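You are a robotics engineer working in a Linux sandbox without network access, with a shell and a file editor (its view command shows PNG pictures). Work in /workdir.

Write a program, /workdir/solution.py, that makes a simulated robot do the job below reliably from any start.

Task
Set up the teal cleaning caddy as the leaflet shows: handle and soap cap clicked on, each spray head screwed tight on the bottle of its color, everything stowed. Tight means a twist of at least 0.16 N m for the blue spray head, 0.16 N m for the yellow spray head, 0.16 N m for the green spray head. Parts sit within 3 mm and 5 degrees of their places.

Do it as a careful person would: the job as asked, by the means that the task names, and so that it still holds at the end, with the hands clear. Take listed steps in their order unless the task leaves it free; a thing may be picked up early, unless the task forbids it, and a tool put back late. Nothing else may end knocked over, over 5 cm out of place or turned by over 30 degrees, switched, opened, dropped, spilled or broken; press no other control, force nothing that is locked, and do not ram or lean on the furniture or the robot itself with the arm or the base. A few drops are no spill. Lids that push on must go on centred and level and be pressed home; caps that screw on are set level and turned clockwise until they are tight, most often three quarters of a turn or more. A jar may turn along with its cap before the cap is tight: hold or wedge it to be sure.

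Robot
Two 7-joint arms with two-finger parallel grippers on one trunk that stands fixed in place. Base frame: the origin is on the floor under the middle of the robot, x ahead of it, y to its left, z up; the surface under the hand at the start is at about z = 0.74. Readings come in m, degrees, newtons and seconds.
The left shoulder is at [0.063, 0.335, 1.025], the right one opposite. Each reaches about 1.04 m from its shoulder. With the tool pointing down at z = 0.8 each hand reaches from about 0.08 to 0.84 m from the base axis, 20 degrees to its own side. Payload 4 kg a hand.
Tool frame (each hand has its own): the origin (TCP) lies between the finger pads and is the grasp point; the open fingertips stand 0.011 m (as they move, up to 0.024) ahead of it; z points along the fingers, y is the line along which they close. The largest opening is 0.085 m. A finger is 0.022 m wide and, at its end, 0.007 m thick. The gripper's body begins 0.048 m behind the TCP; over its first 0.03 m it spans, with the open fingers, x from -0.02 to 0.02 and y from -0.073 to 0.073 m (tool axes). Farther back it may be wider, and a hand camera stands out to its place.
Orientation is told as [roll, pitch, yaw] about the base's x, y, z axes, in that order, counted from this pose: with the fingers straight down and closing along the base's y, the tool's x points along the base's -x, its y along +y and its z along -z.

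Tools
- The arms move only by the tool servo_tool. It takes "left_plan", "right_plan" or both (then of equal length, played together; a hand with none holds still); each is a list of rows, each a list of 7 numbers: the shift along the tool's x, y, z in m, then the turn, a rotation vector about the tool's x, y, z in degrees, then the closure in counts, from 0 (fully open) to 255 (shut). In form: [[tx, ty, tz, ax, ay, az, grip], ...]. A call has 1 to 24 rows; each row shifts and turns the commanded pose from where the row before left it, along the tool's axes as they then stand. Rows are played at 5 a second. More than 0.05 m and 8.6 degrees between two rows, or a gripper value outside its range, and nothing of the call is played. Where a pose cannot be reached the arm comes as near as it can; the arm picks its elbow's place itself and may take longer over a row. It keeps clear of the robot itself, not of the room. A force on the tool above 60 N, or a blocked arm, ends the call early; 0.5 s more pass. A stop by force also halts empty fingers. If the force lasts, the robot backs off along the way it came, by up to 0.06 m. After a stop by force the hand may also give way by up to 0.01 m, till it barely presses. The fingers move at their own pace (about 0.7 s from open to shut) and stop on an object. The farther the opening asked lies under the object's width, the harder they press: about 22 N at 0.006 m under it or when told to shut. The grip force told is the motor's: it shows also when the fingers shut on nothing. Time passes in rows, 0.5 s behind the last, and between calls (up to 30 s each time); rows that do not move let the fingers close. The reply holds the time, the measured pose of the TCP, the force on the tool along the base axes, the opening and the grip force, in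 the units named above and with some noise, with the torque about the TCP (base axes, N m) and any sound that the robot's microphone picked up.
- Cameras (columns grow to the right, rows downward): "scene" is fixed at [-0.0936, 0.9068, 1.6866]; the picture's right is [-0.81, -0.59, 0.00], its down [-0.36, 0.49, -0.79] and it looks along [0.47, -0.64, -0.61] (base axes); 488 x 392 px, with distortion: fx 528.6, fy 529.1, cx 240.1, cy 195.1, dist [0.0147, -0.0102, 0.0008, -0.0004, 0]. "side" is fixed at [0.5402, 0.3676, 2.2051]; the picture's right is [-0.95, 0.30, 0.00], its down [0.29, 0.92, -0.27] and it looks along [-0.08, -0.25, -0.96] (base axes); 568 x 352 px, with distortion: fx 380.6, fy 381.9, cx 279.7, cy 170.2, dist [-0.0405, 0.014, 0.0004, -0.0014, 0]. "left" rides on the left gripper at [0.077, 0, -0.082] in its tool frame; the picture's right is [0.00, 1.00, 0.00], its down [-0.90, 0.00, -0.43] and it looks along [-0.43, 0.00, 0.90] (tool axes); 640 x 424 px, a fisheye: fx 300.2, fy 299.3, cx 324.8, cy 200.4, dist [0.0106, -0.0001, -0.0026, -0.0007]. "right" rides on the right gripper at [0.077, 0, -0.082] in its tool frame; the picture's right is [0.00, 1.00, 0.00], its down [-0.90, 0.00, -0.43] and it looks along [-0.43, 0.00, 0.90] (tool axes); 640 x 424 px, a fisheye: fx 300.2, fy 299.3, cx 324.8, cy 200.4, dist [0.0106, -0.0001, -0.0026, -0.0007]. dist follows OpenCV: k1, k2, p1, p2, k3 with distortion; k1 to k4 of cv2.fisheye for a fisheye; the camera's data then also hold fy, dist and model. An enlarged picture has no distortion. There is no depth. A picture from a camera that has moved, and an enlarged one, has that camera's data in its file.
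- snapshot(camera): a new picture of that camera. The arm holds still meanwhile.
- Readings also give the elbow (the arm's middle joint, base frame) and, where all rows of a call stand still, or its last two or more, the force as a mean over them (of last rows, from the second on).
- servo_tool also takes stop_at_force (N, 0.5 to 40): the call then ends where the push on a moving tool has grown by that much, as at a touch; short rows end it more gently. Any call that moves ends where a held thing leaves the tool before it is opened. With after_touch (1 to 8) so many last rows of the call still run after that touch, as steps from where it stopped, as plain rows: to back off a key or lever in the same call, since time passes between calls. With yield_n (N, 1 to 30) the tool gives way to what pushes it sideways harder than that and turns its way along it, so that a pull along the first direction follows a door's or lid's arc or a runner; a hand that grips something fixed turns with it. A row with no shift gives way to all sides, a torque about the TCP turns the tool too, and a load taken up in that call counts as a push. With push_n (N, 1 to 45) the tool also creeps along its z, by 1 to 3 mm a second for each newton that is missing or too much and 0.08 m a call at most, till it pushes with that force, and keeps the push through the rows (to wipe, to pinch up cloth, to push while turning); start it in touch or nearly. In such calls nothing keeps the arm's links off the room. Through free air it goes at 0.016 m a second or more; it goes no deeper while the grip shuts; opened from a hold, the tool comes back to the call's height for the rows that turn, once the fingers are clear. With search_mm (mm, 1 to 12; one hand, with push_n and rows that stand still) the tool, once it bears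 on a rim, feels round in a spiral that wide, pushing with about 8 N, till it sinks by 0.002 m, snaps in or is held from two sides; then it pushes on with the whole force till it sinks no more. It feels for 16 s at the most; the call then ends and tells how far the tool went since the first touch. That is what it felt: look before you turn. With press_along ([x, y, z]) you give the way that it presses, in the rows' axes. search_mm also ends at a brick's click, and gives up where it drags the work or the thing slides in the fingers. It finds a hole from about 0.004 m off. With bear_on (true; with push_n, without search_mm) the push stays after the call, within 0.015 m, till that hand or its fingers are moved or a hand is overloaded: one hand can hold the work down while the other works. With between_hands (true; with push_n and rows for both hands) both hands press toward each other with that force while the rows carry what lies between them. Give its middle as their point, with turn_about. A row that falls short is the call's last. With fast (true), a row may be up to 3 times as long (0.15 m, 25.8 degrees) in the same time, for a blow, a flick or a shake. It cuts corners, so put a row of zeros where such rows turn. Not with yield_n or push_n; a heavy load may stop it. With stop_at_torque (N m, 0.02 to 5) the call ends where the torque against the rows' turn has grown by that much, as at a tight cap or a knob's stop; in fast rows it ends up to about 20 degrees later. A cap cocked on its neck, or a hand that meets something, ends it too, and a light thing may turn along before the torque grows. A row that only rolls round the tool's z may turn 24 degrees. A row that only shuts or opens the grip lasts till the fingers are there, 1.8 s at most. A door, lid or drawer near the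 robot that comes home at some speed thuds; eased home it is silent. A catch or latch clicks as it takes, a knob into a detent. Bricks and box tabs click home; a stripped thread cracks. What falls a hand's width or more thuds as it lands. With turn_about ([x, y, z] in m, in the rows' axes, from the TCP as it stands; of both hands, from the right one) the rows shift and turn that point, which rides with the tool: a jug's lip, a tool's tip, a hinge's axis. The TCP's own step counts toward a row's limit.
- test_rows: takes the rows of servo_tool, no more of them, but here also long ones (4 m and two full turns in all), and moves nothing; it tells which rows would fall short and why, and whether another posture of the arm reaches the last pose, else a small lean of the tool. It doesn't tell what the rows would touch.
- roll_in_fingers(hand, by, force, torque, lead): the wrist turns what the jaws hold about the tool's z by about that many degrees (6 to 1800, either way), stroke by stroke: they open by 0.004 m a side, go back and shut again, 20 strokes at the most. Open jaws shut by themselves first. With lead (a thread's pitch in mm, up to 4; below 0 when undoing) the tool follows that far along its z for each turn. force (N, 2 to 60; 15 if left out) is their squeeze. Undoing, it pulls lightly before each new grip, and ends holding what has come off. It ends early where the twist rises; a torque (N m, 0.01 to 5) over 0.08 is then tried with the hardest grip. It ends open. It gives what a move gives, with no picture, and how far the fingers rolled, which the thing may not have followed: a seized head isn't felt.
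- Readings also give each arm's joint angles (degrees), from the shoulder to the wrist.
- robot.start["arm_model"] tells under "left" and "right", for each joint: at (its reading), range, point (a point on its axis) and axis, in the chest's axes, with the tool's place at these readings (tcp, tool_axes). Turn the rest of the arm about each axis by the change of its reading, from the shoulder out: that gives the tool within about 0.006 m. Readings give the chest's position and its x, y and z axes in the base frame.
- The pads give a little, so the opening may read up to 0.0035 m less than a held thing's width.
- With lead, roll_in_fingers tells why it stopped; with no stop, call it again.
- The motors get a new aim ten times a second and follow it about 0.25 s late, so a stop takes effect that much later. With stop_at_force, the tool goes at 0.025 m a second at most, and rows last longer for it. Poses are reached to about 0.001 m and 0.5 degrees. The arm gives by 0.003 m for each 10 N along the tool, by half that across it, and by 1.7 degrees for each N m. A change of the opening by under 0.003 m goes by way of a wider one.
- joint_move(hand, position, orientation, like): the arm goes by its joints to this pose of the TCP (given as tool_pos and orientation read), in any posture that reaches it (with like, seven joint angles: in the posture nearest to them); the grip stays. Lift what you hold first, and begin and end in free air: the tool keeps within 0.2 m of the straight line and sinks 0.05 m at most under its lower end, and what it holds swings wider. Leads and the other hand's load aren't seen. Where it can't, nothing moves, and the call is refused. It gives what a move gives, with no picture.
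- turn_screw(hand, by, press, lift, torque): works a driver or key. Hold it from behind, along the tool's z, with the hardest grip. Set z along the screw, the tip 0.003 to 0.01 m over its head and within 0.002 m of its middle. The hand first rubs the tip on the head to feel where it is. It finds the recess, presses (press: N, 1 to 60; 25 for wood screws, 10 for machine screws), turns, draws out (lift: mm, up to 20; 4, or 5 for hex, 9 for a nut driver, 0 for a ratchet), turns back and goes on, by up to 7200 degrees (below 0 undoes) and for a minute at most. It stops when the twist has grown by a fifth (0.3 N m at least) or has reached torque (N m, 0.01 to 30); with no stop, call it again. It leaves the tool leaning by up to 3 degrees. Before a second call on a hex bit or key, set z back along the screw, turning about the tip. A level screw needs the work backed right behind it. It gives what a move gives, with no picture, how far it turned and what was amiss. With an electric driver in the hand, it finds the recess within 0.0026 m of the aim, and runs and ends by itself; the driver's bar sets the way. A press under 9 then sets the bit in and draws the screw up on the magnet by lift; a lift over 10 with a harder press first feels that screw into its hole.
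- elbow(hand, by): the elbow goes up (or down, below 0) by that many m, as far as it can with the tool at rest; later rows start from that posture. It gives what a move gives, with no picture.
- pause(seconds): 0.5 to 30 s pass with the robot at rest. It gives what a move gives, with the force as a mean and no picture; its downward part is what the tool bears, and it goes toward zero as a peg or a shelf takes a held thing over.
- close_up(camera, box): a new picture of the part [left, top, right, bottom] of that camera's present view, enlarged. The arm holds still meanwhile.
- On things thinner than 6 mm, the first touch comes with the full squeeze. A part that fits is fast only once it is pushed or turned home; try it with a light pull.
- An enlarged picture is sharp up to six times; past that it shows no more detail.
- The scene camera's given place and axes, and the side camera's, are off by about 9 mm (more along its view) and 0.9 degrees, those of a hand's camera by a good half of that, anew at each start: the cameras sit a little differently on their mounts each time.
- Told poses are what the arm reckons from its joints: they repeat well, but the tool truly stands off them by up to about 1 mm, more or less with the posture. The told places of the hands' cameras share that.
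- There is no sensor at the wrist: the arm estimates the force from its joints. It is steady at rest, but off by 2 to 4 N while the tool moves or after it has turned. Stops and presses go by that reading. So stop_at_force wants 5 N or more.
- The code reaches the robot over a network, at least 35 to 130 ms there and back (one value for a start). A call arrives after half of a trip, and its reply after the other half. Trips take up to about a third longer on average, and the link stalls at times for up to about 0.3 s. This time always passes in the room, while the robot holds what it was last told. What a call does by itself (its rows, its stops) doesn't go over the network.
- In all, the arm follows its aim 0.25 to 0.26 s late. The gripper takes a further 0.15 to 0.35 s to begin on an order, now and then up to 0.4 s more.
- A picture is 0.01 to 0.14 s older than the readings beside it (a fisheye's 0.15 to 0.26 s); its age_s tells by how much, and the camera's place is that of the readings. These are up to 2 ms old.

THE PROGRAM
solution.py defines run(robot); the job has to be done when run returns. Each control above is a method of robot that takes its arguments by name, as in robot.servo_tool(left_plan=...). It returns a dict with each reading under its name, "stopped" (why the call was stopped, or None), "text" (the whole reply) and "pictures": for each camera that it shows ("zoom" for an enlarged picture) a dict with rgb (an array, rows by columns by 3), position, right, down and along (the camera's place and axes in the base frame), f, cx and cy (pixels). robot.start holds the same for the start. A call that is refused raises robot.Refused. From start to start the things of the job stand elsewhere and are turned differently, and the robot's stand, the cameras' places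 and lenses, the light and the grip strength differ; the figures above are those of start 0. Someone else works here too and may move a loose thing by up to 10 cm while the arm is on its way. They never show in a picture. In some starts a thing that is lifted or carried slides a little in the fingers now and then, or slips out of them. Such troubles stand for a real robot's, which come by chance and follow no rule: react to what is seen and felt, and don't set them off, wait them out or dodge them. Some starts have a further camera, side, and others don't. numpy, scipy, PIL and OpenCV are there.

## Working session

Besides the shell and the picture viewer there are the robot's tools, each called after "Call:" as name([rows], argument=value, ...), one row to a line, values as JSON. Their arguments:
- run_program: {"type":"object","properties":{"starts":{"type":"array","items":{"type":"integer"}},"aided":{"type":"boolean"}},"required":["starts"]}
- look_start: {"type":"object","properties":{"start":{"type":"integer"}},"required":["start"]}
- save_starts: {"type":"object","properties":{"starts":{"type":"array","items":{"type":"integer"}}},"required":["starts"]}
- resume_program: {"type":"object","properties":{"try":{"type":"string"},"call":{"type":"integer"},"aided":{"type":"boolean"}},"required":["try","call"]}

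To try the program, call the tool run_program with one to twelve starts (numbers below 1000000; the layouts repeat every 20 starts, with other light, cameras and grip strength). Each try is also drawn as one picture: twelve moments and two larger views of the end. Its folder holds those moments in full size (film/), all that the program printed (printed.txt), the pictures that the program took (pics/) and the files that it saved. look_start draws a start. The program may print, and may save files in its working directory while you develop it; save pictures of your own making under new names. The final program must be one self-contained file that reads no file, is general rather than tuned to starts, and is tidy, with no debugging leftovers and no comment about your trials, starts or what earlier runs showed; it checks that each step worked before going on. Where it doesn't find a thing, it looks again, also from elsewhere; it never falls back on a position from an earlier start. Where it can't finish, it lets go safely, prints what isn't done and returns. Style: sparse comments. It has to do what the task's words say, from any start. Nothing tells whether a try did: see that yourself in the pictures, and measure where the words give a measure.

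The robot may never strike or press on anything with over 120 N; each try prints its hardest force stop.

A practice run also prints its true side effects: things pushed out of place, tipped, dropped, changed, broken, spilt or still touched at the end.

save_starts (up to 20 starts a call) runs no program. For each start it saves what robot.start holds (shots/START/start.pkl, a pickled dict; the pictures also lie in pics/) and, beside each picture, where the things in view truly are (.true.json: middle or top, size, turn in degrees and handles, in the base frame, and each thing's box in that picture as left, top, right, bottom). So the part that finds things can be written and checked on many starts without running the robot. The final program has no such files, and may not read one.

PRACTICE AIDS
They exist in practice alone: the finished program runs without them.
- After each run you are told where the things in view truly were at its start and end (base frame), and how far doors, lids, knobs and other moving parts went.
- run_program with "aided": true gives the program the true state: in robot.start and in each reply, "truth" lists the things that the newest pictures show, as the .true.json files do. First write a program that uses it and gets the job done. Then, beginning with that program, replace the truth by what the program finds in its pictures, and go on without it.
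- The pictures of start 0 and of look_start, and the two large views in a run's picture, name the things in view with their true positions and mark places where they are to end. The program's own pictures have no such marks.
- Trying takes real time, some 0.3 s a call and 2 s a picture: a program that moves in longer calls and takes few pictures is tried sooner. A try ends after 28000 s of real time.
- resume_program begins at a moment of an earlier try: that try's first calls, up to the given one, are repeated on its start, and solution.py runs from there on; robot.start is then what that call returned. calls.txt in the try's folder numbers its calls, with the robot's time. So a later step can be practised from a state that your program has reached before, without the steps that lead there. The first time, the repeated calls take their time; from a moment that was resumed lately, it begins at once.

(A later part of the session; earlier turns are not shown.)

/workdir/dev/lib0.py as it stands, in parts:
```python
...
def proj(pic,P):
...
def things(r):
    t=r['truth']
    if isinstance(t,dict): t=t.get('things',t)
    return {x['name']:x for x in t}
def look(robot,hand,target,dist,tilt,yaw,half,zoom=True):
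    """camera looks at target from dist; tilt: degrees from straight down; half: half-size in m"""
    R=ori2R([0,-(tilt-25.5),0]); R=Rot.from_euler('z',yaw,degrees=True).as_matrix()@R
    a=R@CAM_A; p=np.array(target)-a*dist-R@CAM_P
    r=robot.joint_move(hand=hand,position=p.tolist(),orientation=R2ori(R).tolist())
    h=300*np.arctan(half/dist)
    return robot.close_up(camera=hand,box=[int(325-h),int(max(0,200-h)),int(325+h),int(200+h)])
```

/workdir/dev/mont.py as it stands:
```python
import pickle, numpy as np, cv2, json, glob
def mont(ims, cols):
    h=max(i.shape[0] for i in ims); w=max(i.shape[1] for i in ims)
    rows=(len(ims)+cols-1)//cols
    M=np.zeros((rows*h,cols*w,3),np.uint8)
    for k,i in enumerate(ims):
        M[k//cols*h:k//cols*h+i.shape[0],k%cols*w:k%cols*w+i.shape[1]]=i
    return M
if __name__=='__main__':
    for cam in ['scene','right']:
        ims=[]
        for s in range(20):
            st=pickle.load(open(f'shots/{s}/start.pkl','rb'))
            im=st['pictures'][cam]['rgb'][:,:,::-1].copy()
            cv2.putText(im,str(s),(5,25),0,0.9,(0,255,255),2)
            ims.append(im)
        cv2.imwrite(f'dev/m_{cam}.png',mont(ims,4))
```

Call:
run_program(starts=[0,1,2,3,4,5,6,7,8,9,10,11], aided=true)

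```text
start 0: the program ran to its end; ended at 19 s after 5 calls; force stops 0; side effects: none; picture: runs/003_start0/film.png
truly, at the start (base frame, m): cleaning caddy middle [0.5, 0.025, 0.77], turned 6.0 degrees; blue spray bottle middle [0.57, 0.207, 0.808], turned 3.0 degrees; yellow spray bottle middle [0.652, 0.196, 0.808], turned 115.0 degrees; green spray bottle middle [0.405, 0.234, 0.808], turned 29.0 degrees; dryer sheet box middle [0.587, -0.112, 0.79], turned 0.0 degrees; eraser pad middle [0.609, -0.339, 0.787], turned 116.0 degrees; soap bottle middle [0.439, -0.203, 0.791], turned -124.0 degrees; trash bag roll middle [0.454, -0.12, 0.787], turned -40.0 degrees; scrub brush middle [0.522, -0.204, 0.789], turned -97.0 degrees; caddy handle middle [0.577, -0.444, 0.826], turned -2.0 degrees; blue spray head middle [0.599, 0.365, 0.84], turned -94.0 degrees; yellow spray head middle [0.683, 0.359, 0.84], turned -94.0 degrees; green spray head middle [0.768, 0.354, 0.84], turned -94.0 degrees; soap cap middle [0.599, -0.25, 0.75], turned 100.0 degrees
truly, at the end (base frame, m): cleaning caddy middle [0.5, 0.025, 0.77], turned 6.0 degrees; blue spray bottle middle [0.57, 0.207, 0.808], turned 3.0 degrees; yellow spray bottle middle [0.652, 0.196, 0.808], turned 115.0 degrees; green spray bottle middle [0.405, 0.234, 0.808], turned 29.0 degrees; dryer sheet box middle [0.587, -0.112, 0.79], turned 0.0 degrees; eraser pad middle [0.609, -0.339, 0.787], turned 116.0 degrees; soap bottle middle [0.439, -0.203, 0.791], turned -124.0 degrees; trash bag roll middle [0.454, -0.12, 0.787], turned -40.0 degrees; scrub brush middle [0.522, -0.204, 0.789], turned -97.0 degrees; caddy handle middle [0.577, -0.444, 0.826], turned -2.0 degrees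; blue spray head middle [0.599, 0.365, 0.84], turned -94.0 degrees; yellow spray head middle [0.683, 0.359, 0.84], turned -94.0 degrees; green spray head middle [0.768, 0.354, 0.84], turned -94.0 degrees; soap cap middle [0.599, -0.25, 0.75], turned 100.0 degrees; leaflet middle [0.771, -0.091, 0.873], turned -92.0 degrees
None

start 1: the program ran to its end; ended at 19 s after 5 calls; force stops 0; side effects: none; picture: runs/003_start1/film.png
truly, at the start (base frame, m): cleaning caddy middle [0.592, -0.041, 0.77], turned -92.0 degrees; blue spray bottle middle [0.481, 0.204, 0.808], turned -113.0 degrees; yellow spray bottle middle [0.702, 0.196, 0.808], turned -88.0 degrees; green spray bottle middle [0.597, 0.159, 0.808], turned -41.0 degrees; dryer sheet box middle [0.739, -0.131, 0.79], turned 82.0 degrees; eraser pad middle [0.519, -0.234, 0.787], turned 156.0 degrees; soap bottle middle [0.451, -0.043, 0.791], turned -123.0 degrees; trash bag roll middle [0.773, -0.518, 0.787], turned -2.0 degrees; scrub brush middle [0.69, -0.271, 0.789], turned 10.0 degrees; caddy handle middle [0.648, -0.427, 0.826], turned -2.0 degrees; blue spray head middle [0.575, 0.357, 0.84], turned -82.0 degrees; yellow spray head middle [0.659, 0.37, 0.84], turned -82.0 degrees; green spray head middle [0.743, 0.382, 0.84], turned -82.0 degrees; soap cap middle [0.555, -0.298, 0.75], turned 60.0 degrees; drying stand middle [0.661, 0.357, 0.8], turned -82.0 degrees
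truly, at the end (base frame, m): cleaning caddy middle [0.592, -0.041, 0.77], turned -92.0 degrees; blue spray bottle middle [0.481, 0.204, 0.808], turned -113.0 degrees; yellow spray bottle middle [0.702, 0.196, 0.808], turned -88.0 degrees; green spray bottle middle [0.597, 0.159, 0.808], turned -41.0 degrees; dryer sheet box middle [0.739, -0.131, 0.79], turned 82.0 degrees; eraser pad middle [0.519, -0.234, 0.787], turned 156.0 degrees; soap bottle middle [0.451, -0.043, 0.791], turned -123.0 degrees; trash bag roll middle [0.773, -0.518, 0.787], turned -2.0 degrees; scrub brush middle [0.69, -0.271, 0.789], turned 10.0 degrees; caddy handle middle [0.648, -0.427, 0.826], turned -2.0 degrees; blue spray head middle [0.575, 0.357, 0.84], turned -82.0 degrees; yellow spray head middle [0.659, 0.37, 0.84], turned -82.0 degrees; green spray head middle [0.743, 0.382, 0.84], turned -82.0 degrees; soap cap middle [0.555, -0.298, 0.75], turned 60.0 degrees; leaflet middle [0.885, -0.035, 0.873], turned -90.0 degrees
None

start 2: the program ran to its end; ended at 19 s after 5 calls; force stops 0; side effects: none; picture: runs/003_start2/film.png
truly, at the start (base frame, m): cleaning caddy middle [0.511, -0.035, 0.77], turned -90.0 degrees; blue spray bottle middle [0.33, 0.271, 0.808], turned 7.0 degrees; yellow spray bottle middle [0.767, 0.262, 0.808], turned 96.0 degrees; green spray bottle middle [0.464, 0.182, 0.808], turned -6.0 degrees; dryer sheet box middle [0.552, -0.235, 0.79], turned -82.0 degrees; eraser pad middle [0.389, -0.074, 0.787], turned -171.0 degrees; soap bottle middle [0.352, 0.077, 0.791], turned -145.0 degrees; trash bag roll middle [0.648, -0.482, 0.787], turned -64.0 degrees; scrub brush middle [0.642, -0.159, 0.789], turned 141.0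 degrees; caddy handle middle [0.648, -0.384, 0.826], turned 18.0 degrees; blue spray head middle [0.415, 0.299, 0.84], turned -90.0 degrees; yellow spray head middle [0.5, 0.299, 0.84], turned -90.0 degrees; green spray head middle [0.585, 0.3, 0.84], turned -90.0 degrees; soap cap middle [0.347, -0.164, 0.75], turned 115.0 degrees; drying stand middle [0.5, 0.286, 0.8], turned -90.0 degrees
truly, at the end (base frame, m): cleaning caddy middle [0.511, -0.035, 0.77], turned -90.0 degrees; blue spray bottle middle [0.33, 0.271, 0.808], turned 7.0 degrees; yellow spray bottle middle [0.767, 0.262, 0.808], turned 96.0 degrees; green spray bottle middle [0.464, 0.182, 0.808], turned -6.0 degrees; dryer sheet box middle [0.552, -0.235, 0.79], turned -82.0 degrees; eraser pad middle [0.389, -0.074, 0.787], turned -171.0 degrees; soap bottle middle [0.352, 0.077, 0.791], turned -145.0 degrees; trash bag roll middle [0.648, -0.482, 0.787], turned -64.0 degrees; scrub brush middle [0.642, -0.159, 0.789], turned 141.0 degrees; caddy handle middle [0.648, -0.384, 0.826], turned 18.0 degrees; blue spray head middle [0.415, 0.299, 0.84], turned -90.0 degrees; yellow spray head middle [0.5, 0.299, 0.84], turned -90.0 degrees; green spray head middle [0.585, 0.3, 0.84], turned -90.0 degrees; soap cap middle [0.347, -0.164, 0.75], turned 115.0 degrees; leaflet middle [0.785, -0.035, 0.873], turned -90.0 degrees
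None

start 3: the program ran to its end; ended at 19 s after 5 calls; force stops 0; side effects: none; picture: runs/003_start3/film.png
truly, at the start (base frame, m): cleaning caddy middle [0.535, 0.052, 0.77], turned -156.0 degrees; blue spray bottle middle [0.856, 0.3, 0.808], turned -46.0 degrees; yellow spray bottle middle [0.582, 0.255, 0.808], turned -124.0 degrees; green spray bottle middle [0.479, 0.252, 0.808], turned -7.0 degrees; dryer sheet box middle [0.482, -0.189, 0.79], turned 86.0 degrees; eraser pad middle [0.422, -0.275, 0.787], turned 79.0 degrees; soap bottle middle [0.56, -0.132, 0.791], turned 169.0 degrees; trash bag roll middle [0.4, -0.219, 0.787], turned 63.0 degrees; scrub brush middle [0.639, -0.121, 0.789], turned -178.0 degrees; caddy handle middle [0.512, -0.367, 0.826], turned -4.0 degrees; blue spray head middle [0.474, 0.397, 0.84], turned -95.0 degrees; yellow spray head middle [0.559, 0.389, 0.84], turned -95.0 degrees; green spray head middle [0.643, 0.381, 0.84], turned -95.0 degrees; soap cap middle [0.543, -0.518, 0.75], turned 146.0 degrees; slotted holder middle [0.512, -0.366, 0.758], turned -94.0 degrees; drying stand middle [0.558, 0.376, 0.8], turned -95.0 degrees
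truly, at the end (base frame, m): cleaning caddy middle [0.535, 0.052, 0.77], turned -156.0 degrees; blue spray bottle middle [0.856, 0.3, 0.808], turned -46.0 degrees; yellow spray bottle middle [0.582, 0.255, 0.808], turned -124.0 degrees; green spray bottle middle [0.479, 0.252, 0.808], turned -7.0 degrees; dryer sheet box middle [0.482, -0.189, 0.79], turned 86.0 degrees; eraser pad middle [0.422, -0.275, 0.787], turned 79.0 degrees; soap bottle middle [0.56, -0.132, 0.791], turned 169.0 degrees; trash bag roll middle [0.4, -0.219, 0.787], turned 63.0 degrees; scrub brush middle [0.639, -0.121, 0.789], turned -178.0 degrees; caddy handle middle [0.512, -0.367, 0.826], turned -4.0 degrees; blue spray head middle [0.474, 0.397, 0.84], turned -95.0 degrees; yellow spray head middle [0.559, 0.389, 0.84], turned -95.0 degrees; green spray head middle [0.643, 0.381, 0.84], turned -95.0 degrees; soap cap middle [0.543, -0.518, 0.75], turned 146.0 degrees; leaflet middle [0.836, 0.013, 0.873], turned -90.0 degrees
None

start 4: the program ran to its end; ended at 20 s after 5 calls; force stops 0; side effects: none; picture: runs/003_start4/film.png
truly, at the start (base frame, m): cleaning caddy middle [0.476, 0.099, 0.77], turned -5.0 degrees; blue spray bottle middle [0.355, 0.36, 0.808], turned 69.0 degrees; yellow spray bottle middle [0.544, 0.252, 0.808], turned 102.0 degrees; green spray bottle middle [0.454, 0.255, 0.808], turned 78.0 degrees; dryer sheet box middle [0.534, -0.092, 0.79], turned -100.0 degrees; eraser pad middle [0.483, -0.19, 0.787], turned 28.0 degrees; soap bottle middle [0.43, -0.058, 0.791], turned 40.0 degrees; trash bag roll middle [0.745, -0.196, 0.787], turned 69.0 degrees; scrub brush middle [0.579, -0.201, 0.789], turned 104.0 degrees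; caddy handle middle [0.598, -0.376, 0.826], turned 11.0 degrees; blue spray head middle [0.54, 0.39, 0.84], turned -55.0 degrees; yellow spray head middle [0.609, 0.439, 0.84], turned -55.0 degrees; green spray head middle [0.679, 0.487, 0.84], turned -55.0 degrees; soap cap middle [0.608, -0.061, 0.75], turned 95.0 degrees; drying stand middle [0.617, 0.428, 0.8], turned -55.0 degrees; leaflet middle [0.776, 0.08, 0.873], turned -93.0 degrees
truly, at the end (base frame, m): cleaning caddy middle [0.476, 0.099, 0.77], turned -5.0 degrees; blue spray bottle middle [0.355, 0.36, 0.808], turned 69.0 degrees; yellow spray bottle middle [0.544, 0.252, 0.808], turned 102.0 degrees; green spray bottle middle [0.454, 0.255, 0.808], turned 78.0 degrees; dryer sheet box middle [0.534, -0.092, 0.79], turned -100.0 degrees; eraser pad middle [0.483, -0.19, 0.787], turned 28.0 degrees; soap bottle middle [0.43, -0.058, 0.791], turned 40.0 degrees; trash bag roll middle [0.745, -0.196, 0.787], turned 69.0 degrees; scrub brush middle [0.579, -0.201, 0.789], turned 104.0 degrees; caddy handle middle [0.598, -0.376, 0.826], turned 11.0 degrees; blue spray head middle [0.54, 0.39, 0.84], turned -55.0 degrees; yellow spray head middle [0.609, 0.439, 0.84], turned -55.0 degrees; green spray head middle [0.679, 0.487, 0.84], turned -55.0 degrees; soap cap middle [0.608, -0.061, 0.75], turned 95.0 degrees; leaflet middle [0.776, 0.08, 0.873], turned -93.0 degrees
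{'name': 'leaflet', 'centre': [0.776, 0.08, 0.873], 'size': [0.42, 0.193, 0.265], 'yaw': -93.0, 'tilt': 0, 'foot_top_z': [0.74, 1.005]}

start 5: the program ran to its end; ended at 19 s after 5 calls; force stops 0; side effects: none; picture: runs/003_start5/film.png
truly, at the start (base frame, m): cleaning caddy middle [0.579, 0.045, 0.77], turned 88.0 degrees; blue spray bottle middle [0.417, 0.074, 0.808], turned 82.0 degrees; yellow spray bottle middle [0.733, 0.337, 0.808], turned -90.0 degrees; green spray bottle middle [0.412, 0.236, 0.808], turned 161.0 degrees; dryer sheet box middle [0.68, -0.241, 0.79], turned 148.0 degrees; eraser pad middle [0.6, -0.241, 0.787], turned -145.0 degrees; soap bottle middle [0.409, -0.107, 0.791], turned -138.0 degrees; trash bag roll middle [0.43, -0.026, 0.787], turned 148.0 degrees; scrub brush middle [0.454, -0.51, 0.789], turned 126.0 degrees; caddy handle middle [0.667, -0.371, 0.826], turned -2.0 degrees; blue spray head middle [0.476, 0.378, 0.84], turned -90.0 degrees; yellow spray head middle [0.561, 0.378, 0.84], turned -90.0 degrees; green spray head middle [0.646, 0.378, 0.84], turned -90.0 degrees; soap cap middle [0.461, -0.28, 0.75], turned -61.0 degrees; slotted holder middle [0.667, -0.369, 0.758], turned -92.0 degrees
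truly, at the end (base frame, m): cleaning caddy middle [0.579, 0.045, 0.77], turned 88.0 degrees; blue spray bottle middle [0.417, 0.074, 0.808], turned 82.0 degrees; yellow spray bottle middle [0.733, 0.337, 0.808], turned -90.0 degrees; green spray bottle middle [0.412, 0.236, 0.808], turned 161.0 degrees; dryer sheet box middle [0.68, -0.241, 0.79], turned 148.0 degrees; eraser pad middle [0.6, -0.241, 0.787], turned -145.0 degrees; soap bottle middle [0.409, -0.107, 0.791], turned -138.0 degrees; trash bag roll middle [0.43, -0.026, 0.787], turned 148.0 degrees; scrub brush middle [0.454, -0.51, 0.789], turned 126.0 degrees; caddy handle middle [0.667, -0.371, 0.826], turned -2.0 degrees; blue spray head middle [0.476, 0.378, 0.84], turned -90.0 degrees; yellow spray head middle [0.561, 0.378, 0.84], turned -90.0 degrees; green spray head middle [0.646, 0.378, 0.84], turned -90.0 degrees; soap cap middle [0.461, -0.28, 0.75], turned -61.0 degrees; leaflet middle [0.831, 0.026, 0.873], turned -89.0 degrees
None

start 6: the program ran to its end; ended at 20 s after 5 calls; force stops 0; side effects: none; picture: runs/003_start6/film.png
truly, at the start (base frame, m): cleaning caddy middle [0.561, 0.016, 0.77], turned -92.0 degrees; blue spray bottle middle [0.48, 0.409, 0.808], turned 51.0 degrees; yellow spray bottle middle [0.652, 0.234, 0.808], turned -31.0 degrees; green spray bottle middle [0.435, 0.227, 0.808], turned 149.0 degrees; dryer sheet box middle [0.413, -0.294, 0.79], turned 2.0 degrees; eraser pad middle [0.622, -0.206, 0.787], turned -2.0 degrees; soap bottle middle [0.406, -0.152, 0.791], turned 59.0 degrees; trash bag roll middle [0.397, -0.029, 0.787], turned -82.0 degrees; scrub brush middle [0.427, -0.229, 0.789], turned 16.0 degrees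; caddy handle middle [0.532, -0.411, 0.826], turned 17.0 degrees; blue spray head middle [0.59, 0.378, 0.84], turned -92.0 degrees; yellow spray head middle [0.675, 0.375, 0.84], turned -92.0 degrees; green spray head middle [0.76, 0.373, 0.84], turned -92.0 degrees; soap cap middle [0.49, -0.229, 0.75], turned 1.0 degrees
truly, at the end (base frame, m): cleaning caddy middle [0.561, 0.016, 0.77], turned -92.0 degrees; blue spray bottle middle [0.48, 0.409, 0.808], turned 51.0 degrees; yellow spray bottle middle [0.652, 0.234, 0.808], turned -31.0 degrees; green spray bottle middle [0.435, 0.227, 0.808], turned 149.0 degrees; dryer sheet box middle [0.413, -0.294, 0.79], turned 2.0 degrees; eraser pad middle [0.622, -0.206, 0.787], turned -2.0 degrees; soap bottle middle [0.406, -0.152, 0.791], turned 59.0 degrees; trash bag roll middle [0.397, -0.029, 0.787], turned -82.0 degrees; scrub brush middle [0.427, -0.229, 0.789], turned 16.0 degrees; caddy handle middle [0.532, -0.411, 0.826], turned 17.0 degrees; blue spray head middle [0.59, 0.378, 0.84], turned -92.0 degrees; yellow spray head middle [0.675, 0.375, 0.84], turned -92.0 degrees; green spray head middle [0.76, 0.373, 0.84], turned -92.0 degrees; soap cap middle [0.49, -0.229, 0.75], turned 1.0 degrees; leaflet middle [0.778, -0.03, 0.873], turned -91.0 degrees
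None

start 7: the program crashed; ended at 18 s after 4 calls; force stops 0; side effects: none; picture: runs/003_start7/film.png
truly, at the start (base frame, m): cleaning caddy middle [0.638, 0.104, 0.77], turned -84.0 degrees; blue spray bottle middle [0.48, -0.035, 0.808], turned 33.0 degrees; yellow spray bottle middle [0.466, 0.184, 0.808], turned 132.0 degrees; green spray bottle middle [0.485, 0.296, 0.808], turned -77.0 degrees; dryer sheet box middle [0.603, -0.164, 0.79], turned 19.0 degrees; eraser pad middle [0.72, -0.117, 0.787], turned 92.0 degrees; soap bottle middle [0.459, 0.11, 0.791], turned -88.0 degrees; trash bag roll middle [0.661, -0.098, 0.787], turned 88.0 degrees; scrub brush middle [0.498, -0.347, 0.789], turned -154.0 degrees; caddy handle middle [0.67, -0.315, 0.826], turned -27.0 degrees; blue spray head middle [0.603, 0.471, 0.84], turned -118.0 degrees; yellow spray head middle [0.678, 0.431, 0.84], turned -118.0 degrees; green spray head middle [0.753, 0.391, 0.84], turned -118.0 degrees; soap cap middle [0.503, -0.208, 0.75], turned -133.0 degrees
truly, at the end (base frame, m): cleaning caddy middle [0.638, 0.104, 0.77], turned -84.0 degrees; blue spray bottle middle [0.48, -0.035, 0.808], turned 33.0 degrees; yellow spray bottle middle [0.466, 0.184, 0.808], turned 132.0 degrees; green spray bottle middle [0.485, 0.296, 0.808], turned -77.0 degrees; dryer sheet box middle [0.603, -0.164, 0.79], turned 19.0 degrees; eraser pad middle [0.72, -0.117, 0.787], turned 92.0 degrees; soap bottle middle [0.459, 0.11, 0.791], turned -88.0 degrees; trash bag roll middle [0.661, -0.098, 0.787], turned 88.0 degrees; scrub brush middle [0.498, -0.347, 0.789], turned -154.0 degrees; caddy handle middle [0.67, -0.315, 0.826], turned -27.0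 degrees; blue spray head middle [0.603, 0.471, 0.84], turned -118.0 degrees; yellow spray head middle [0.678, 0.431, 0.84], turned -118.0 degrees; green spray head middle [0.753, 0.391, 0.84], turned -118.0 degrees; soap cap middle [0.503, -0.208, 0.75], turned -133.0 degrees
None
Traceback (most recent call last):
  File "solution.py", line 40, in run
    look(robot,'right',L,0.45,45,0,0.23)
    ~~~~^^^^^^^^^^^^^^^^^^^^^^^^^^^^^^^^
  File "solution.py", line 29, in look
    r=robot.joint_move(hand=hand,position=p.tolist(),orientation=R2ori(R).tolist())
Refused: it found no way there; nothing moved

start 8: the program crashed; ended at 16 s after 4 calls; force stops 0; side effects: none; picture: runs/003_start8/film.png
truly, at the start (base frame, m): cleaning caddy middle [0.672, 0.04, 0.77], turned -90.0 degrees; blue spray bottle middle [0.506, 0.191, 0.808], turned -42.0 degrees; yellow spray bottle middle [0.527, 0.006, 0.808], turned 161.0 degrees; green spray bottle middle [0.534, 0.415, 0.808], turned 56.0 degrees; dryer sheet box middle [0.728, -0.211, 0.79], turned 68.0 degrees; eraser pad middle [0.858, -0.299, 0.787], turned 58.0 degrees; soap bottle middle [0.557, -0.135, 0.791], turned 107.0 degrees; trash bag roll middle [0.76, -0.329, 0.787], turned 130.0 degrees; scrub brush middle [0.528, -0.267, 0.789], turned -89.0 degrees; caddy handle middle [0.616, -0.398, 0.826], turned 0.0 degrees; blue spray head middle [0.664, 0.308, 0.84], turned -89.0 degrees; yellow spray head middle [0.749, 0.31, 0.84], turned -89.0 degrees; green spray head middle [0.834, 0.311, 0.84], turned -89.0 degrees; soap cap middle [0.766, -0.477, 0.75], turned -135.0 degrees; slotted holder middle [0.616, -0.397, 0.758], turned -90.0 degrees
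truly, at the end (base frame, m): cleaning caddy middle [0.672, 0.04, 0.77], turned -90.0 degrees; blue spray bottle middle [0.506, 0.191, 0.808], turned -42.0 degrees; yellow spray bottle middle [0.527, 0.006, 0.808], turned 161.0 degrees; green spray bottle middle [0.534, 0.415, 0.808], turned 56.0 degrees; dryer sheet box middle [0.728, -0.211, 0.79], turned 68.0 degrees; eraser pad middle [0.858, -0.299, 0.787], turned 58.0 degrees; soap bottle middle [0.557, -0.135, 0.791], turned 107.0 degrees; trash bag roll middle [0.76, -0.329, 0.787], turned 130.0 degrees; scrub brush middle [0.528, -0.267, 0.789], turned -89.0 degrees; caddy handle middle [0.616, -0.398, 0.826], turned 0.0 degrees; blue spray head middle [0.664, 0.308, 0.84], turned -89.0 degrees; yellow spray head middle [0.749, 0.31, 0.84], turned -89.0 degrees; green spray head middle [0.834, 0.311, 0.84], turned -89.0 degrees; soap cap middle [0.766, -0.477, 0.75], turned -135.0 degrees
None
Traceback (most recent call last):
  File "solution.py", line 40, in run
    look(robot,'right',L,0.45,45,0,0.23)
    ~~~~^^^^^^^^^^^^^^^^^^^^^^^^^^^^^^^^
  File "solution.py", line 29, in look
    r=robot.joint_move(hand=hand,position=p.tolist(),orientation=R2ori(R).tolist())
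Refused: it found no way there; nothing moved

start 9: the program ran to its end; ended at 19 s after 5 calls; force stops 0; side effects: none; picture: runs/003_start9/film.png
truly, at the start (base frame, m): cleaning caddy middle [0.497, -0.104, 0.77], turned -91.0 degrees; blue spray bottle middle [0.703, 0.231, 0.808], turned -71.0 degrees; yellow spray bottle middle [0.575, 0.108, 0.808], turned 36.0 degrees; green spray bottle middle [0.418, 0.124, 0.808], turned 168.0 degrees; dryer sheet box middle [0.477, -0.595, 0.79], turned 28.0 degrees; eraser pad middle [0.548, -0.367, 0.787], turned -141.0 degrees; soap bottle middle [0.378, -0.334, 0.791], turned 53.0 degrees; trash bag roll middle [0.714, -0.341, 0.787], turned 142.0 degrees; scrub brush middle [0.642, -0.192, 0.789], turned 67.0 degrees; caddy handle middle [0.498, -0.464, 0.826], turned -8.0 degrees; blue spray head middle [0.396, 0.33, 0.84], turned -101.0 degrees; yellow spray head middle [0.479, 0.313, 0.84], turned -101.0 degrees; green spray head middle [0.562, 0.296, 0.84], turned -101.0 degrees; soap cap middle [0.354, -0.085, 0.75], turned -9.0 degrees; drying stand middle [0.476, 0.3, 0.8], turned -101.0 degrees; slotted holder middle [0.498, -0.462, 0.758], turned -98.0 degrees
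truly, at the end (base frame, m): cleaning caddy middle [0.497, -0.104, 0.77], turned -91.0 degrees; blue spray bottle middle [0.703, 0.231, 0.808], turned -71.0 degrees; yellow spray bottle middle [0.575, 0.108, 0.808], turned 36.0 degrees; green spray bottle middle [0.418, 0.124, 0.808], turned 168.0 degrees; dryer sheet box middle [0.477, -0.595, 0.79], turned 28.0 degrees; eraser pad middle [0.548, -0.367, 0.787], turned -141.0 degrees; soap bottle middle [0.378, -0.334, 0.791], turned 53.0 degrees; trash bag roll middle [0.714, -0.341, 0.787], turned 142.0 degrees; scrub brush middle [0.642, -0.192, 0.789], turned 67.0 degrees; caddy handle middle [0.498, -0.464, 0.826], turned -8.0 degrees; blue spray head middle [0.396, 0.33, 0.84], turned -101.0 degrees; yellow spray head middle [0.479, 0.313, 0.84], turned -101.0 degrees; green spray head middle [0.562, 0.296, 0.84], turned -101.0 degrees; soap cap middle [0.354, -0.085, 0.75], turned -9.0 degrees; leaflet middle [0.78, -0.063, 0.873], turned -89.0 degrees
None

start 10: the program ran to its end; ended at 20 s after 5 calls; force stops 0; side effects: none; picture: runs/003_start10/film.png
truly, at the start (base frame, m): cleaning caddy middle [0.622, 0.007, 0.77], turned 88.0 degrees; blue spray bottle middle [0.591, 0.293, 0.808], turned 61.0 degrees; yellow spray bottle middle [0.425, 0.244, 0.808], turned 173.0 degrees; green spray bottle middle [0.533, 0.193, 0.808], turned -91.0 degrees; dryer sheet box middle [0.605, -0.417, 0.79], turned 179.0 degrees; eraser pad middle [0.579, -0.193, 0.787], turned 60.0 degrees; soap bottle middle [0.471, 0.097, 0.791], turned 67.0 degrees; trash bag roll middle [0.47, 0.015, 0.787], turned -122.0 degrees; scrub brush middle [0.653, -0.211, 0.789], turned 177.0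 degrees; caddy handle middle [0.616, -0.324, 0.826], turned -10.0 degrees; blue spray head middle [0.582, 0.407, 0.84], turned -83.0 degrees; yellow spray head middle [0.666, 0.418, 0.84], turned -83.0 degrees; green spray head middle [0.75, 0.428, 0.84], turned -83.0 degrees; soap cap middle [0.484, -0.185, 0.75], turned -110.0 degrees; slotted holder middle [0.617, -0.322, 0.758], turned -100.0 degrees
truly, at the end (base frame, m): cleaning caddy middle [0.622, 0.007, 0.77], turned 88.0 degrees; blue spray bottle middle [0.591, 0.293, 0.808], turned 61.0 degrees; yellow spray bottle middle [0.425, 0.244, 0.808], turned 173.0 degrees; green spray bottle middle [0.533, 0.193, 0.808], turned -91.0 degrees; dryer sheet box middle [0.605, -0.417, 0.79], turned 179.0 degrees; eraser pad middle [0.579, -0.193, 0.787], turned 60.0 degrees; soap bottle middle [0.471, 0.097, 0.791], turned 67.0 degrees; trash bag roll middle [0.47, 0.015, 0.787], turned -122.0 degrees; scrub brush middle [0.653, -0.211, 0.789], turned 177.0 degrees; caddy handle middle [0.616, -0.324, 0.826], turned -10.0 degrees; blue spray head middle [0.582, 0.407, 0.84], turned -83.0 degrees; yellow spray head middle [0.666, 0.418, 0.84], turned -83.0 degrees; green spray head middle [0.75, 0.428, 0.84], turned -83.0 degrees; soap cap middle [0.484, -0.185, 0.75], turned -110.0 degrees; leaflet middle [0.835, 0.065, 0.873], turned -90.0 degrees
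None

start 11: the program ran to its end; ended at 20 s after 5 calls; force stops 0; side effects: none; picture: runs/003_start11/film.png
truly, at the start (base frame, m): cleaning caddy middle [0.556, 0.108, 0.77], turned -94.0 degrees; blue spray bottle middle [0.813, 0.468, 0.808], turned -49.0 degrees; yellow spray bottle middle [0.401, 0.124, 0.808], turned -21.0 degrees; green spray bottle middle [0.579, 0.357, 0.808], turned -178.0 degrees; dryer sheet box middle [0.739, -0.168, 0.79], turned -137.0 degrees; eraser pad middle [0.433, -0.101, 0.787], turned 126.0 degrees; soap bottle middle [0.439, -0.203, 0.791], turned -178.0 degrees; trash bag roll middle [0.547, -0.404, 0.787], turned 27.0 degrees; scrub brush middle [0.699, -0.02, 0.789], turned -85.0 degrees; caddy handle middle [0.534, -0.294, 0.826], turned 0.0 degrees; blue spray head middle [0.475, 0.463, 0.84], turned -88.0 degrees; yellow spray head middle [0.56, 0.466, 0.84], turned -88.0 degrees; green spray head middle [0.645, 0.468, 0.84], turned -88.0 degrees; soap cap middle [0.663, -0.111, 0.75], turned -136.0 degrees; slotted holder middle [0.534, -0.293, 0.758], turned -90.0 degrees
truly, at the end (base frame, m): cleaning caddy middle [0.556, 0.108, 0.77], turned -94.0 degrees; blue spray bottle middle [0.813, 0.468, 0.808], turned -49.0 degrees; yellow spray bottle middle [0.401, 0.124, 0.808], turned -21.0 degrees; green spray bottle middle [0.579, 0.357, 0.808], turned -178.0 degrees; dryer sheet box middle [0.739, -0.168, 0.79], turned -137.0 degrees; eraser pad middle [0.433, -0.101, 0.787], turned 126.0 degrees; soap bottle middle [0.439, -0.203, 0.791], turned -178.0 degrees; trash bag roll middle [0.547, -0.404, 0.787], turned 27.0 degrees; scrub brush middle [0.699, -0.02,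 0.789], turned -85.0 degrees; caddy handle middle [0.534, -0.294, 0.826], turned 0.0 degrees; blue spray head middle [0.475, 0.463, 0.84], turned -88.0 degrees; yellow spray head middle [0.56, 0.466, 0.84], turned -88.0 degrees; green spray head middle [0.645, 0.468, 0.84], turned -88.0 degrees; soap cap middle [0.663, -0.111, 0.75], turned -136.0 degrees; leaflet middle [0.835, 0.115, 0.873], turned -90.0 degrees
None
```

```bash
cd /workdir; python3 -c "
import cv2,glob,sys
sys.path.insert(0,'dev')
from mont import mont
ims=[]
for s in [0,1,2,3,4,5,6,9,10]:
    f=sorted(glob.glob(f'runs/003_start{s}/pics/*zoom.png'))[-1]
    ims.append(cv2.imread(f)[::-1,::-1][100:580])
cv2.imwrite('dev/t.png',mont(ims,3))"
```

```text
(no output)
```

View /workdir/dev/t.png

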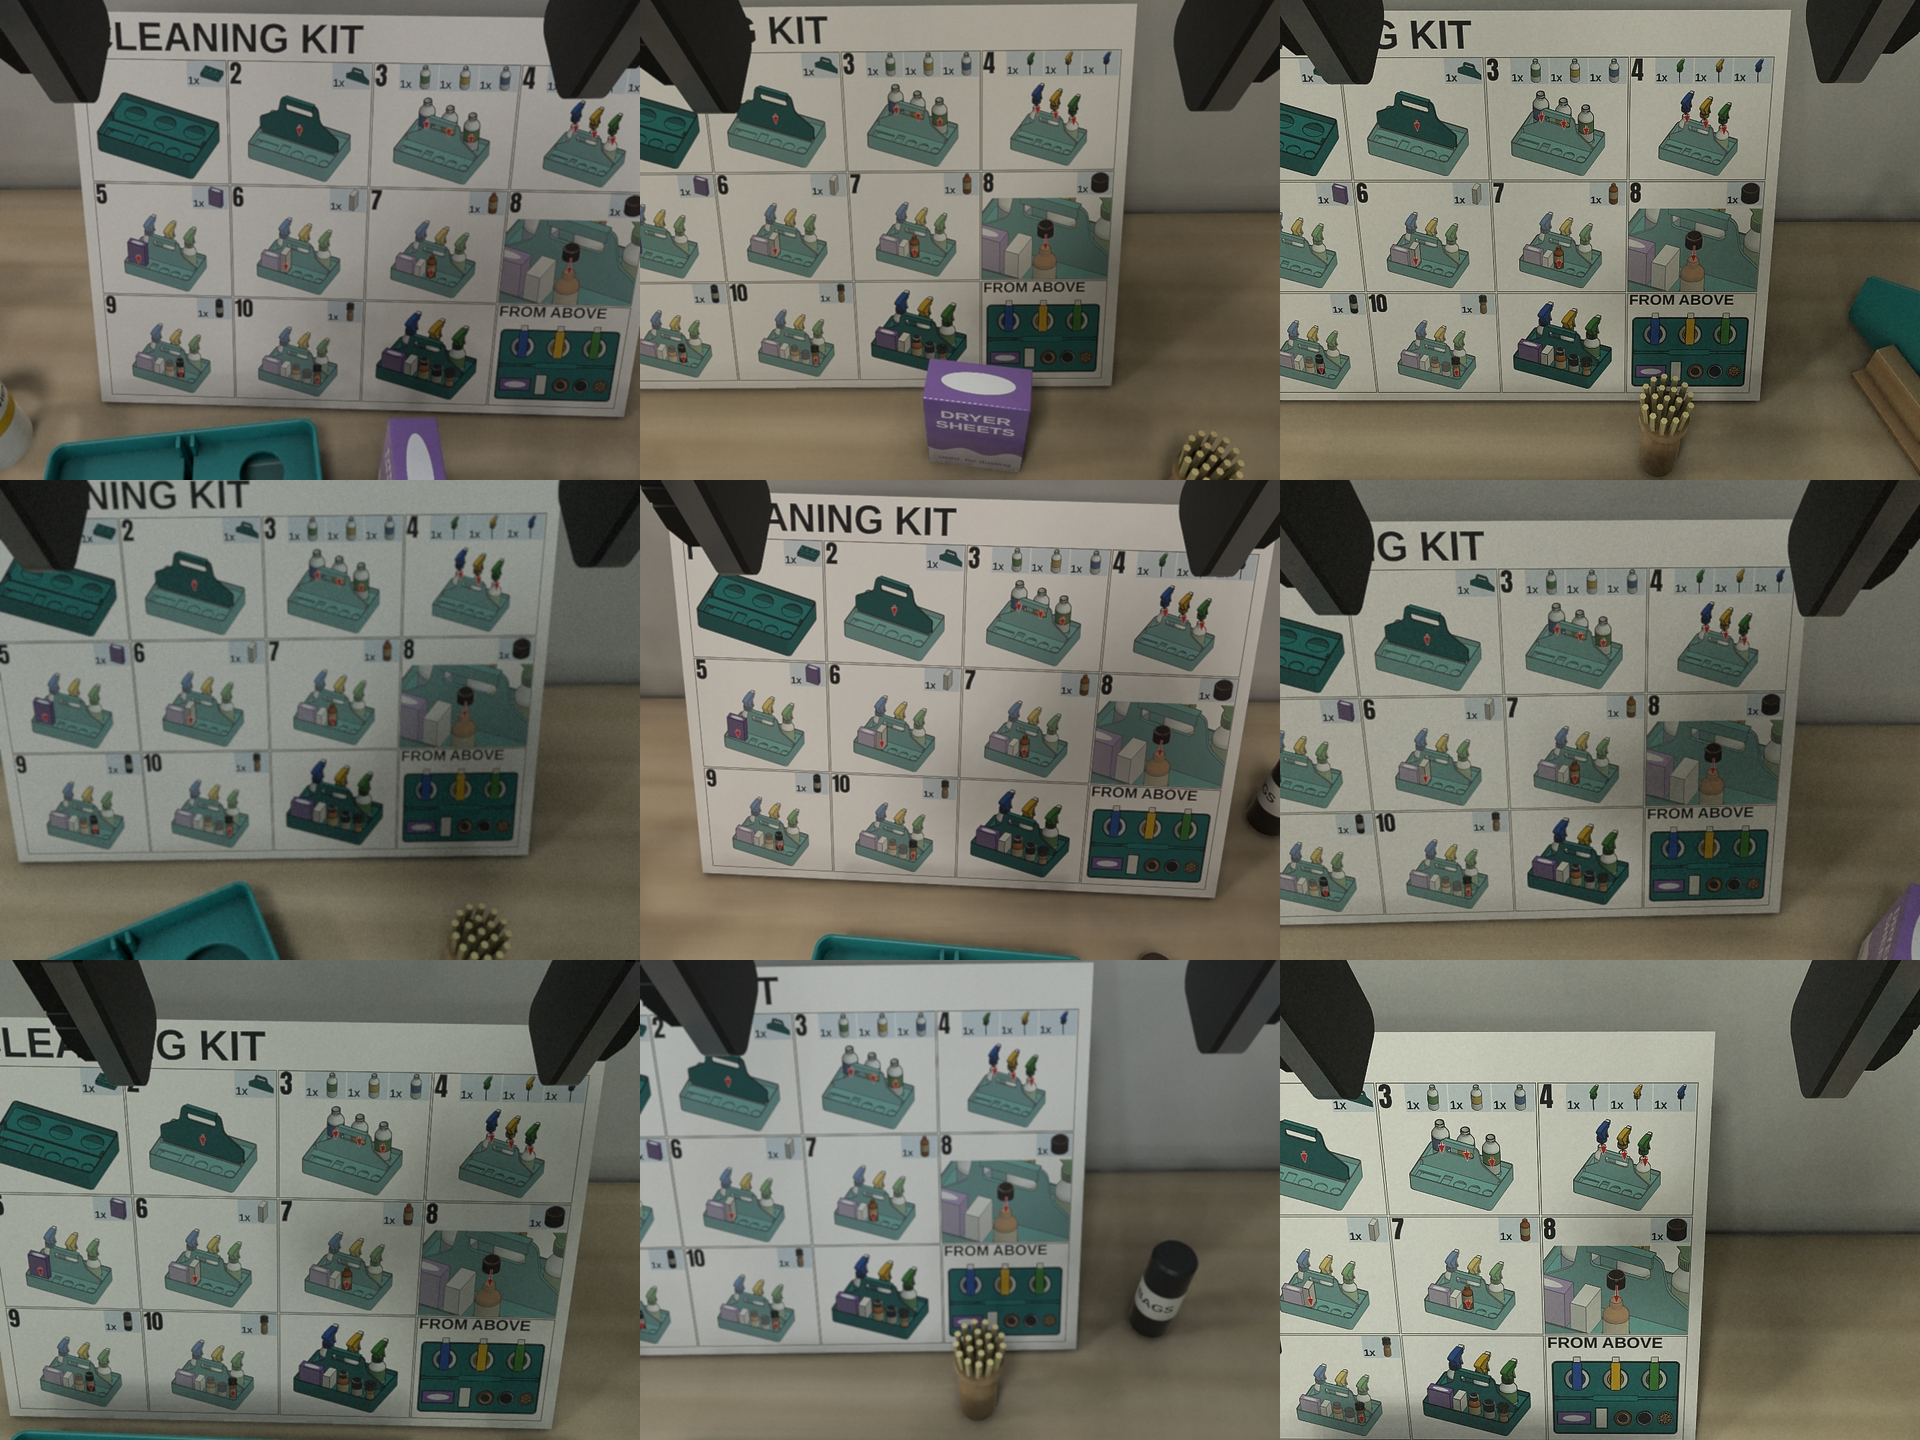

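```bash
cd /workdir; cat > dev/e1.py <<'EOF'
def run(robot):
    T=things(robot.start)
    P=lambda n: np.array(T[n]['centre'])
    def lk(*a):
        try: return look(robot,*a)
        except robot.Refused as e: print('ref',a,e)
    def zoom(hand,r,p,half):
        pic=dict(r['pictures']['zoom']); pic.update(f=300.2,fy=299.3,cx=324.8,cy=200.4,dist=[0.0106,-0.0001,-0.0026,-0.0007],model='fisheye')
        u=proj(pic,p)[0]; h=300*half/np.linalg.norm(p-pic['position'])
        return robot.close_up(camera=hand,box=[int(u[0]-h),int(u[1]-h),int(u[0]+h),int(u[1]+h)])
    c=P('cleaning caddy')
    lk('left',P('yellow spray head')+[0,0,0.0],0.36,62,0,0.13)
    lk('left',P('blue spray head')+[0,0,0.03],0.25,70,0,0.07)
    lk('left',P('yellow spray head')+[0,0,0.03],0.33,5,0,0.13)
    lk('left',P('yellow spray head')+[0,0,0.01],0.33,55,-90,0.13)
    lk('left',P('blue spray bottle')+[0,0,0.02],0.28,55,0,0.08)
    robot.joint_move(hand='left', position=[0.3,0.55,1.2], orientation=[0,0,0])
    lk('right',c,0.38,3,0,0.15)
    lk('right',c,0.38,45,45,0.15)
    lk('right',P('caddy handle'),0.38,55,-80,0.15)
    lk('right',P('caddy handle'),0.33,40,0,0.12)
    lk('right',P('soap bottle'),0.28,50,0,0.08)
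    lk('right',P('soap cap'),0.3,30,-20,0.04)
    L=np.array([0.771,-0.091,0.873])
    r=lk('right',L+[-0.03,-0.12,-0.04],0.33,40,0,0.12)
    zoom('right',r,L+[-0.06,-0.15,-0.085],0.055)
    zoom('right',r,L+[0.03,-0.15,0.045],0.055)
EOF
cat dev/lib0.py dev/e1.py > solution.py
```

```text
(no output)
```

Call:
run_program(starts=[0], aided=true)

```text
start 0: the program ran to its end; ended at 63 s after 24 calls; force stops 0; side effects: none; picture: runs/004_start0/film.png
truly, at the start (base frame, m): cleaning caddy middle [0.5, 0.025, 0.77], turned 6.0 degrees; blue spray bottle middle [0.57, 0.207, 0.808], turned 3.0 degrees; yellow spray bottle middle [0.652, 0.196, 0.808], turned 115.0 degrees; green spray bottle middle [0.405, 0.234, 0.808], turned 29.0 degrees; dryer sheet box middle [0.587, -0.112, 0.79], turned 0.0 degrees; eraser pad middle [0.609, -0.339, 0.787], turned 116.0 degrees; soap bottle middle [0.439, -0.203, 0.791], turned -124.0 degrees; trash bag roll middle [0.454, -0.12, 0.787], turned -40.0 degrees; scrub brush middle [0.522, -0.204, 0.789], turned -97.0 degrees; caddy handle middle [0.577, -0.444, 0.826], turned -2.0 degrees; blue spray head middle [0.599, 0.365, 0.84], turned -94.0 degrees; yellow spray head middle [0.683, 0.359, 0.84], turned -94.0 degrees; green spray head middle [0.768, 0.354, 0.84], turned -94.0 degrees; soap cap middle [0.599, -0.25, 0.75], turned 100.0 degrees
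truly, at the end (base frame, m): cleaning caddy middle [0.5, 0.025, 0.77], turned 6.0 degrees; blue spray bottle middle [0.57, 0.207, 0.808], turned 3.0 degrees; yellow spray bottle middle [0.652, 0.196, 0.808], turned 115.0 degrees; green spray bottle middle [0.405, 0.234, 0.808], turned 29.0 degrees; dryer sheet box middle [0.587, -0.112, 0.79], turned 0.0 degrees; eraser pad middle [0.609, -0.339, 0.787], turned 116.0 degrees; soap bottle middle [0.439, -0.203, 0.791], turned -124.0 degrees; trash bag roll middle [0.454, -0.12, 0.787], turned -40.0 degrees; scrub brush middle [0.522, -0.204, 0.789], turned -97.0 degrees; caddy handle middle [0.577, -0.444, 0.826], turned -2.0 degrees; blue spray head middle [0.599, 0.365, 0.84], turned -94.0 degrees; yellow spray head middle [0.683, 0.359, 0.84], turned -94.0 degrees; green spray head middle [0.768, 0.354, 0.84], turned -94.0 degrees; soap cap middle [0.599, -0.25, 0.75], turned 100.0 degrees; leaflet middle [0.771, -0.091, 0.873], turned -92.0 degrees; slotted holder middle [0.577, -0.442, 0.758], turned -92.0 degrees
ref ('left', array([0.683, 0.359, 0.87 ]), 0.33, 5, 0, 0.13) it found no way there; nothing moved
ref ('left', array([0.683, 0.359, 0.85 ]), 0.33, 55, -90, 0.13) it found no way there; nothing moved
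ref ('right', array([0.5  , 0.025, 0.77 ]), 0.38, 3, 0, 0.15) it found no way there; nothing moved
```

```bash
cd /workdir; cat > dev/sheet.py <<'EOF'
import cv2,glob,sys
sys.path.insert(0,'dev')
from mont import mont
# usage: sheet.py dir pattern from to cols scale flip
d,pat=sys.argv[1],sys.argv[2]; a,b,cols=map(int,sys.argv[3:6]); sc=float(sys.argv[6]); flip=len(sys.argv)>7
fs=sorted(glob.glob(f'{d}/{pat}'))[a:b or None]
ims=[]
for f in fs:
    i=cv2.imread(f)
    if flip: i=i[::-1,::-1].copy()
    i=cv2.resize(i,None,fx=sc,fy=sc,interpolation=cv2.INTER_AREA if sc<1 else cv2.INTER_CUBIC)
    cv2.putText(i,f.split('/')[-1][:-4],(3,14),0,0.5,(0,255,255),1); ims.append(i)
cv2.imwrite('dev/t.png',mont(ims,cols))
EOF
python3 dev/sheet.py runs/004_start0/pics '*zoom.png' 0 6 3 1 f
```

```text
(no output)
```

View /workdir/dev/t.png

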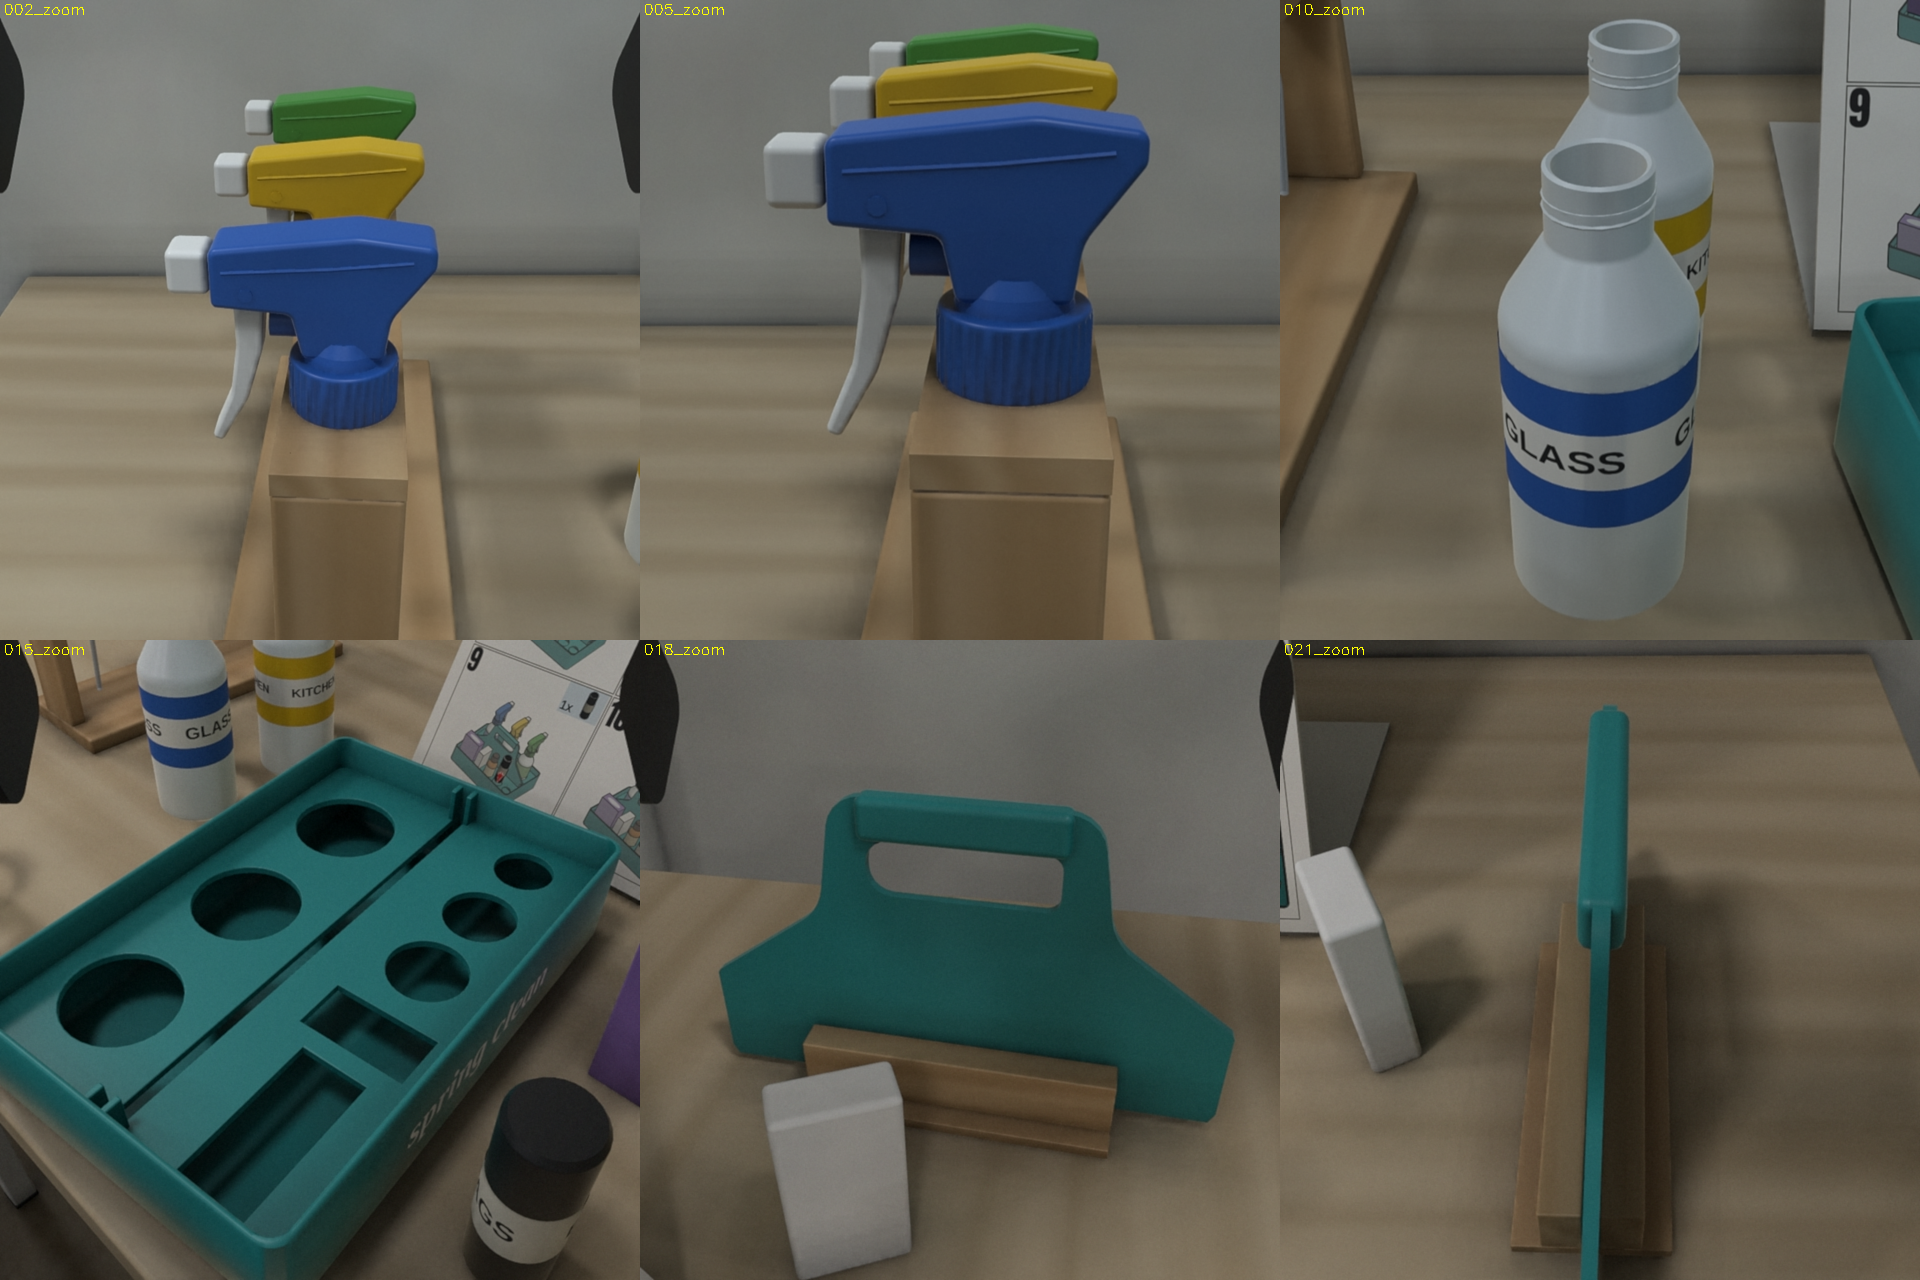

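```bash
cd /workdir; python3 dev/sheet.py runs/004_start0/pics '*zoom.png' 6 0 3 0.9 f
```

```text
(no output)
```

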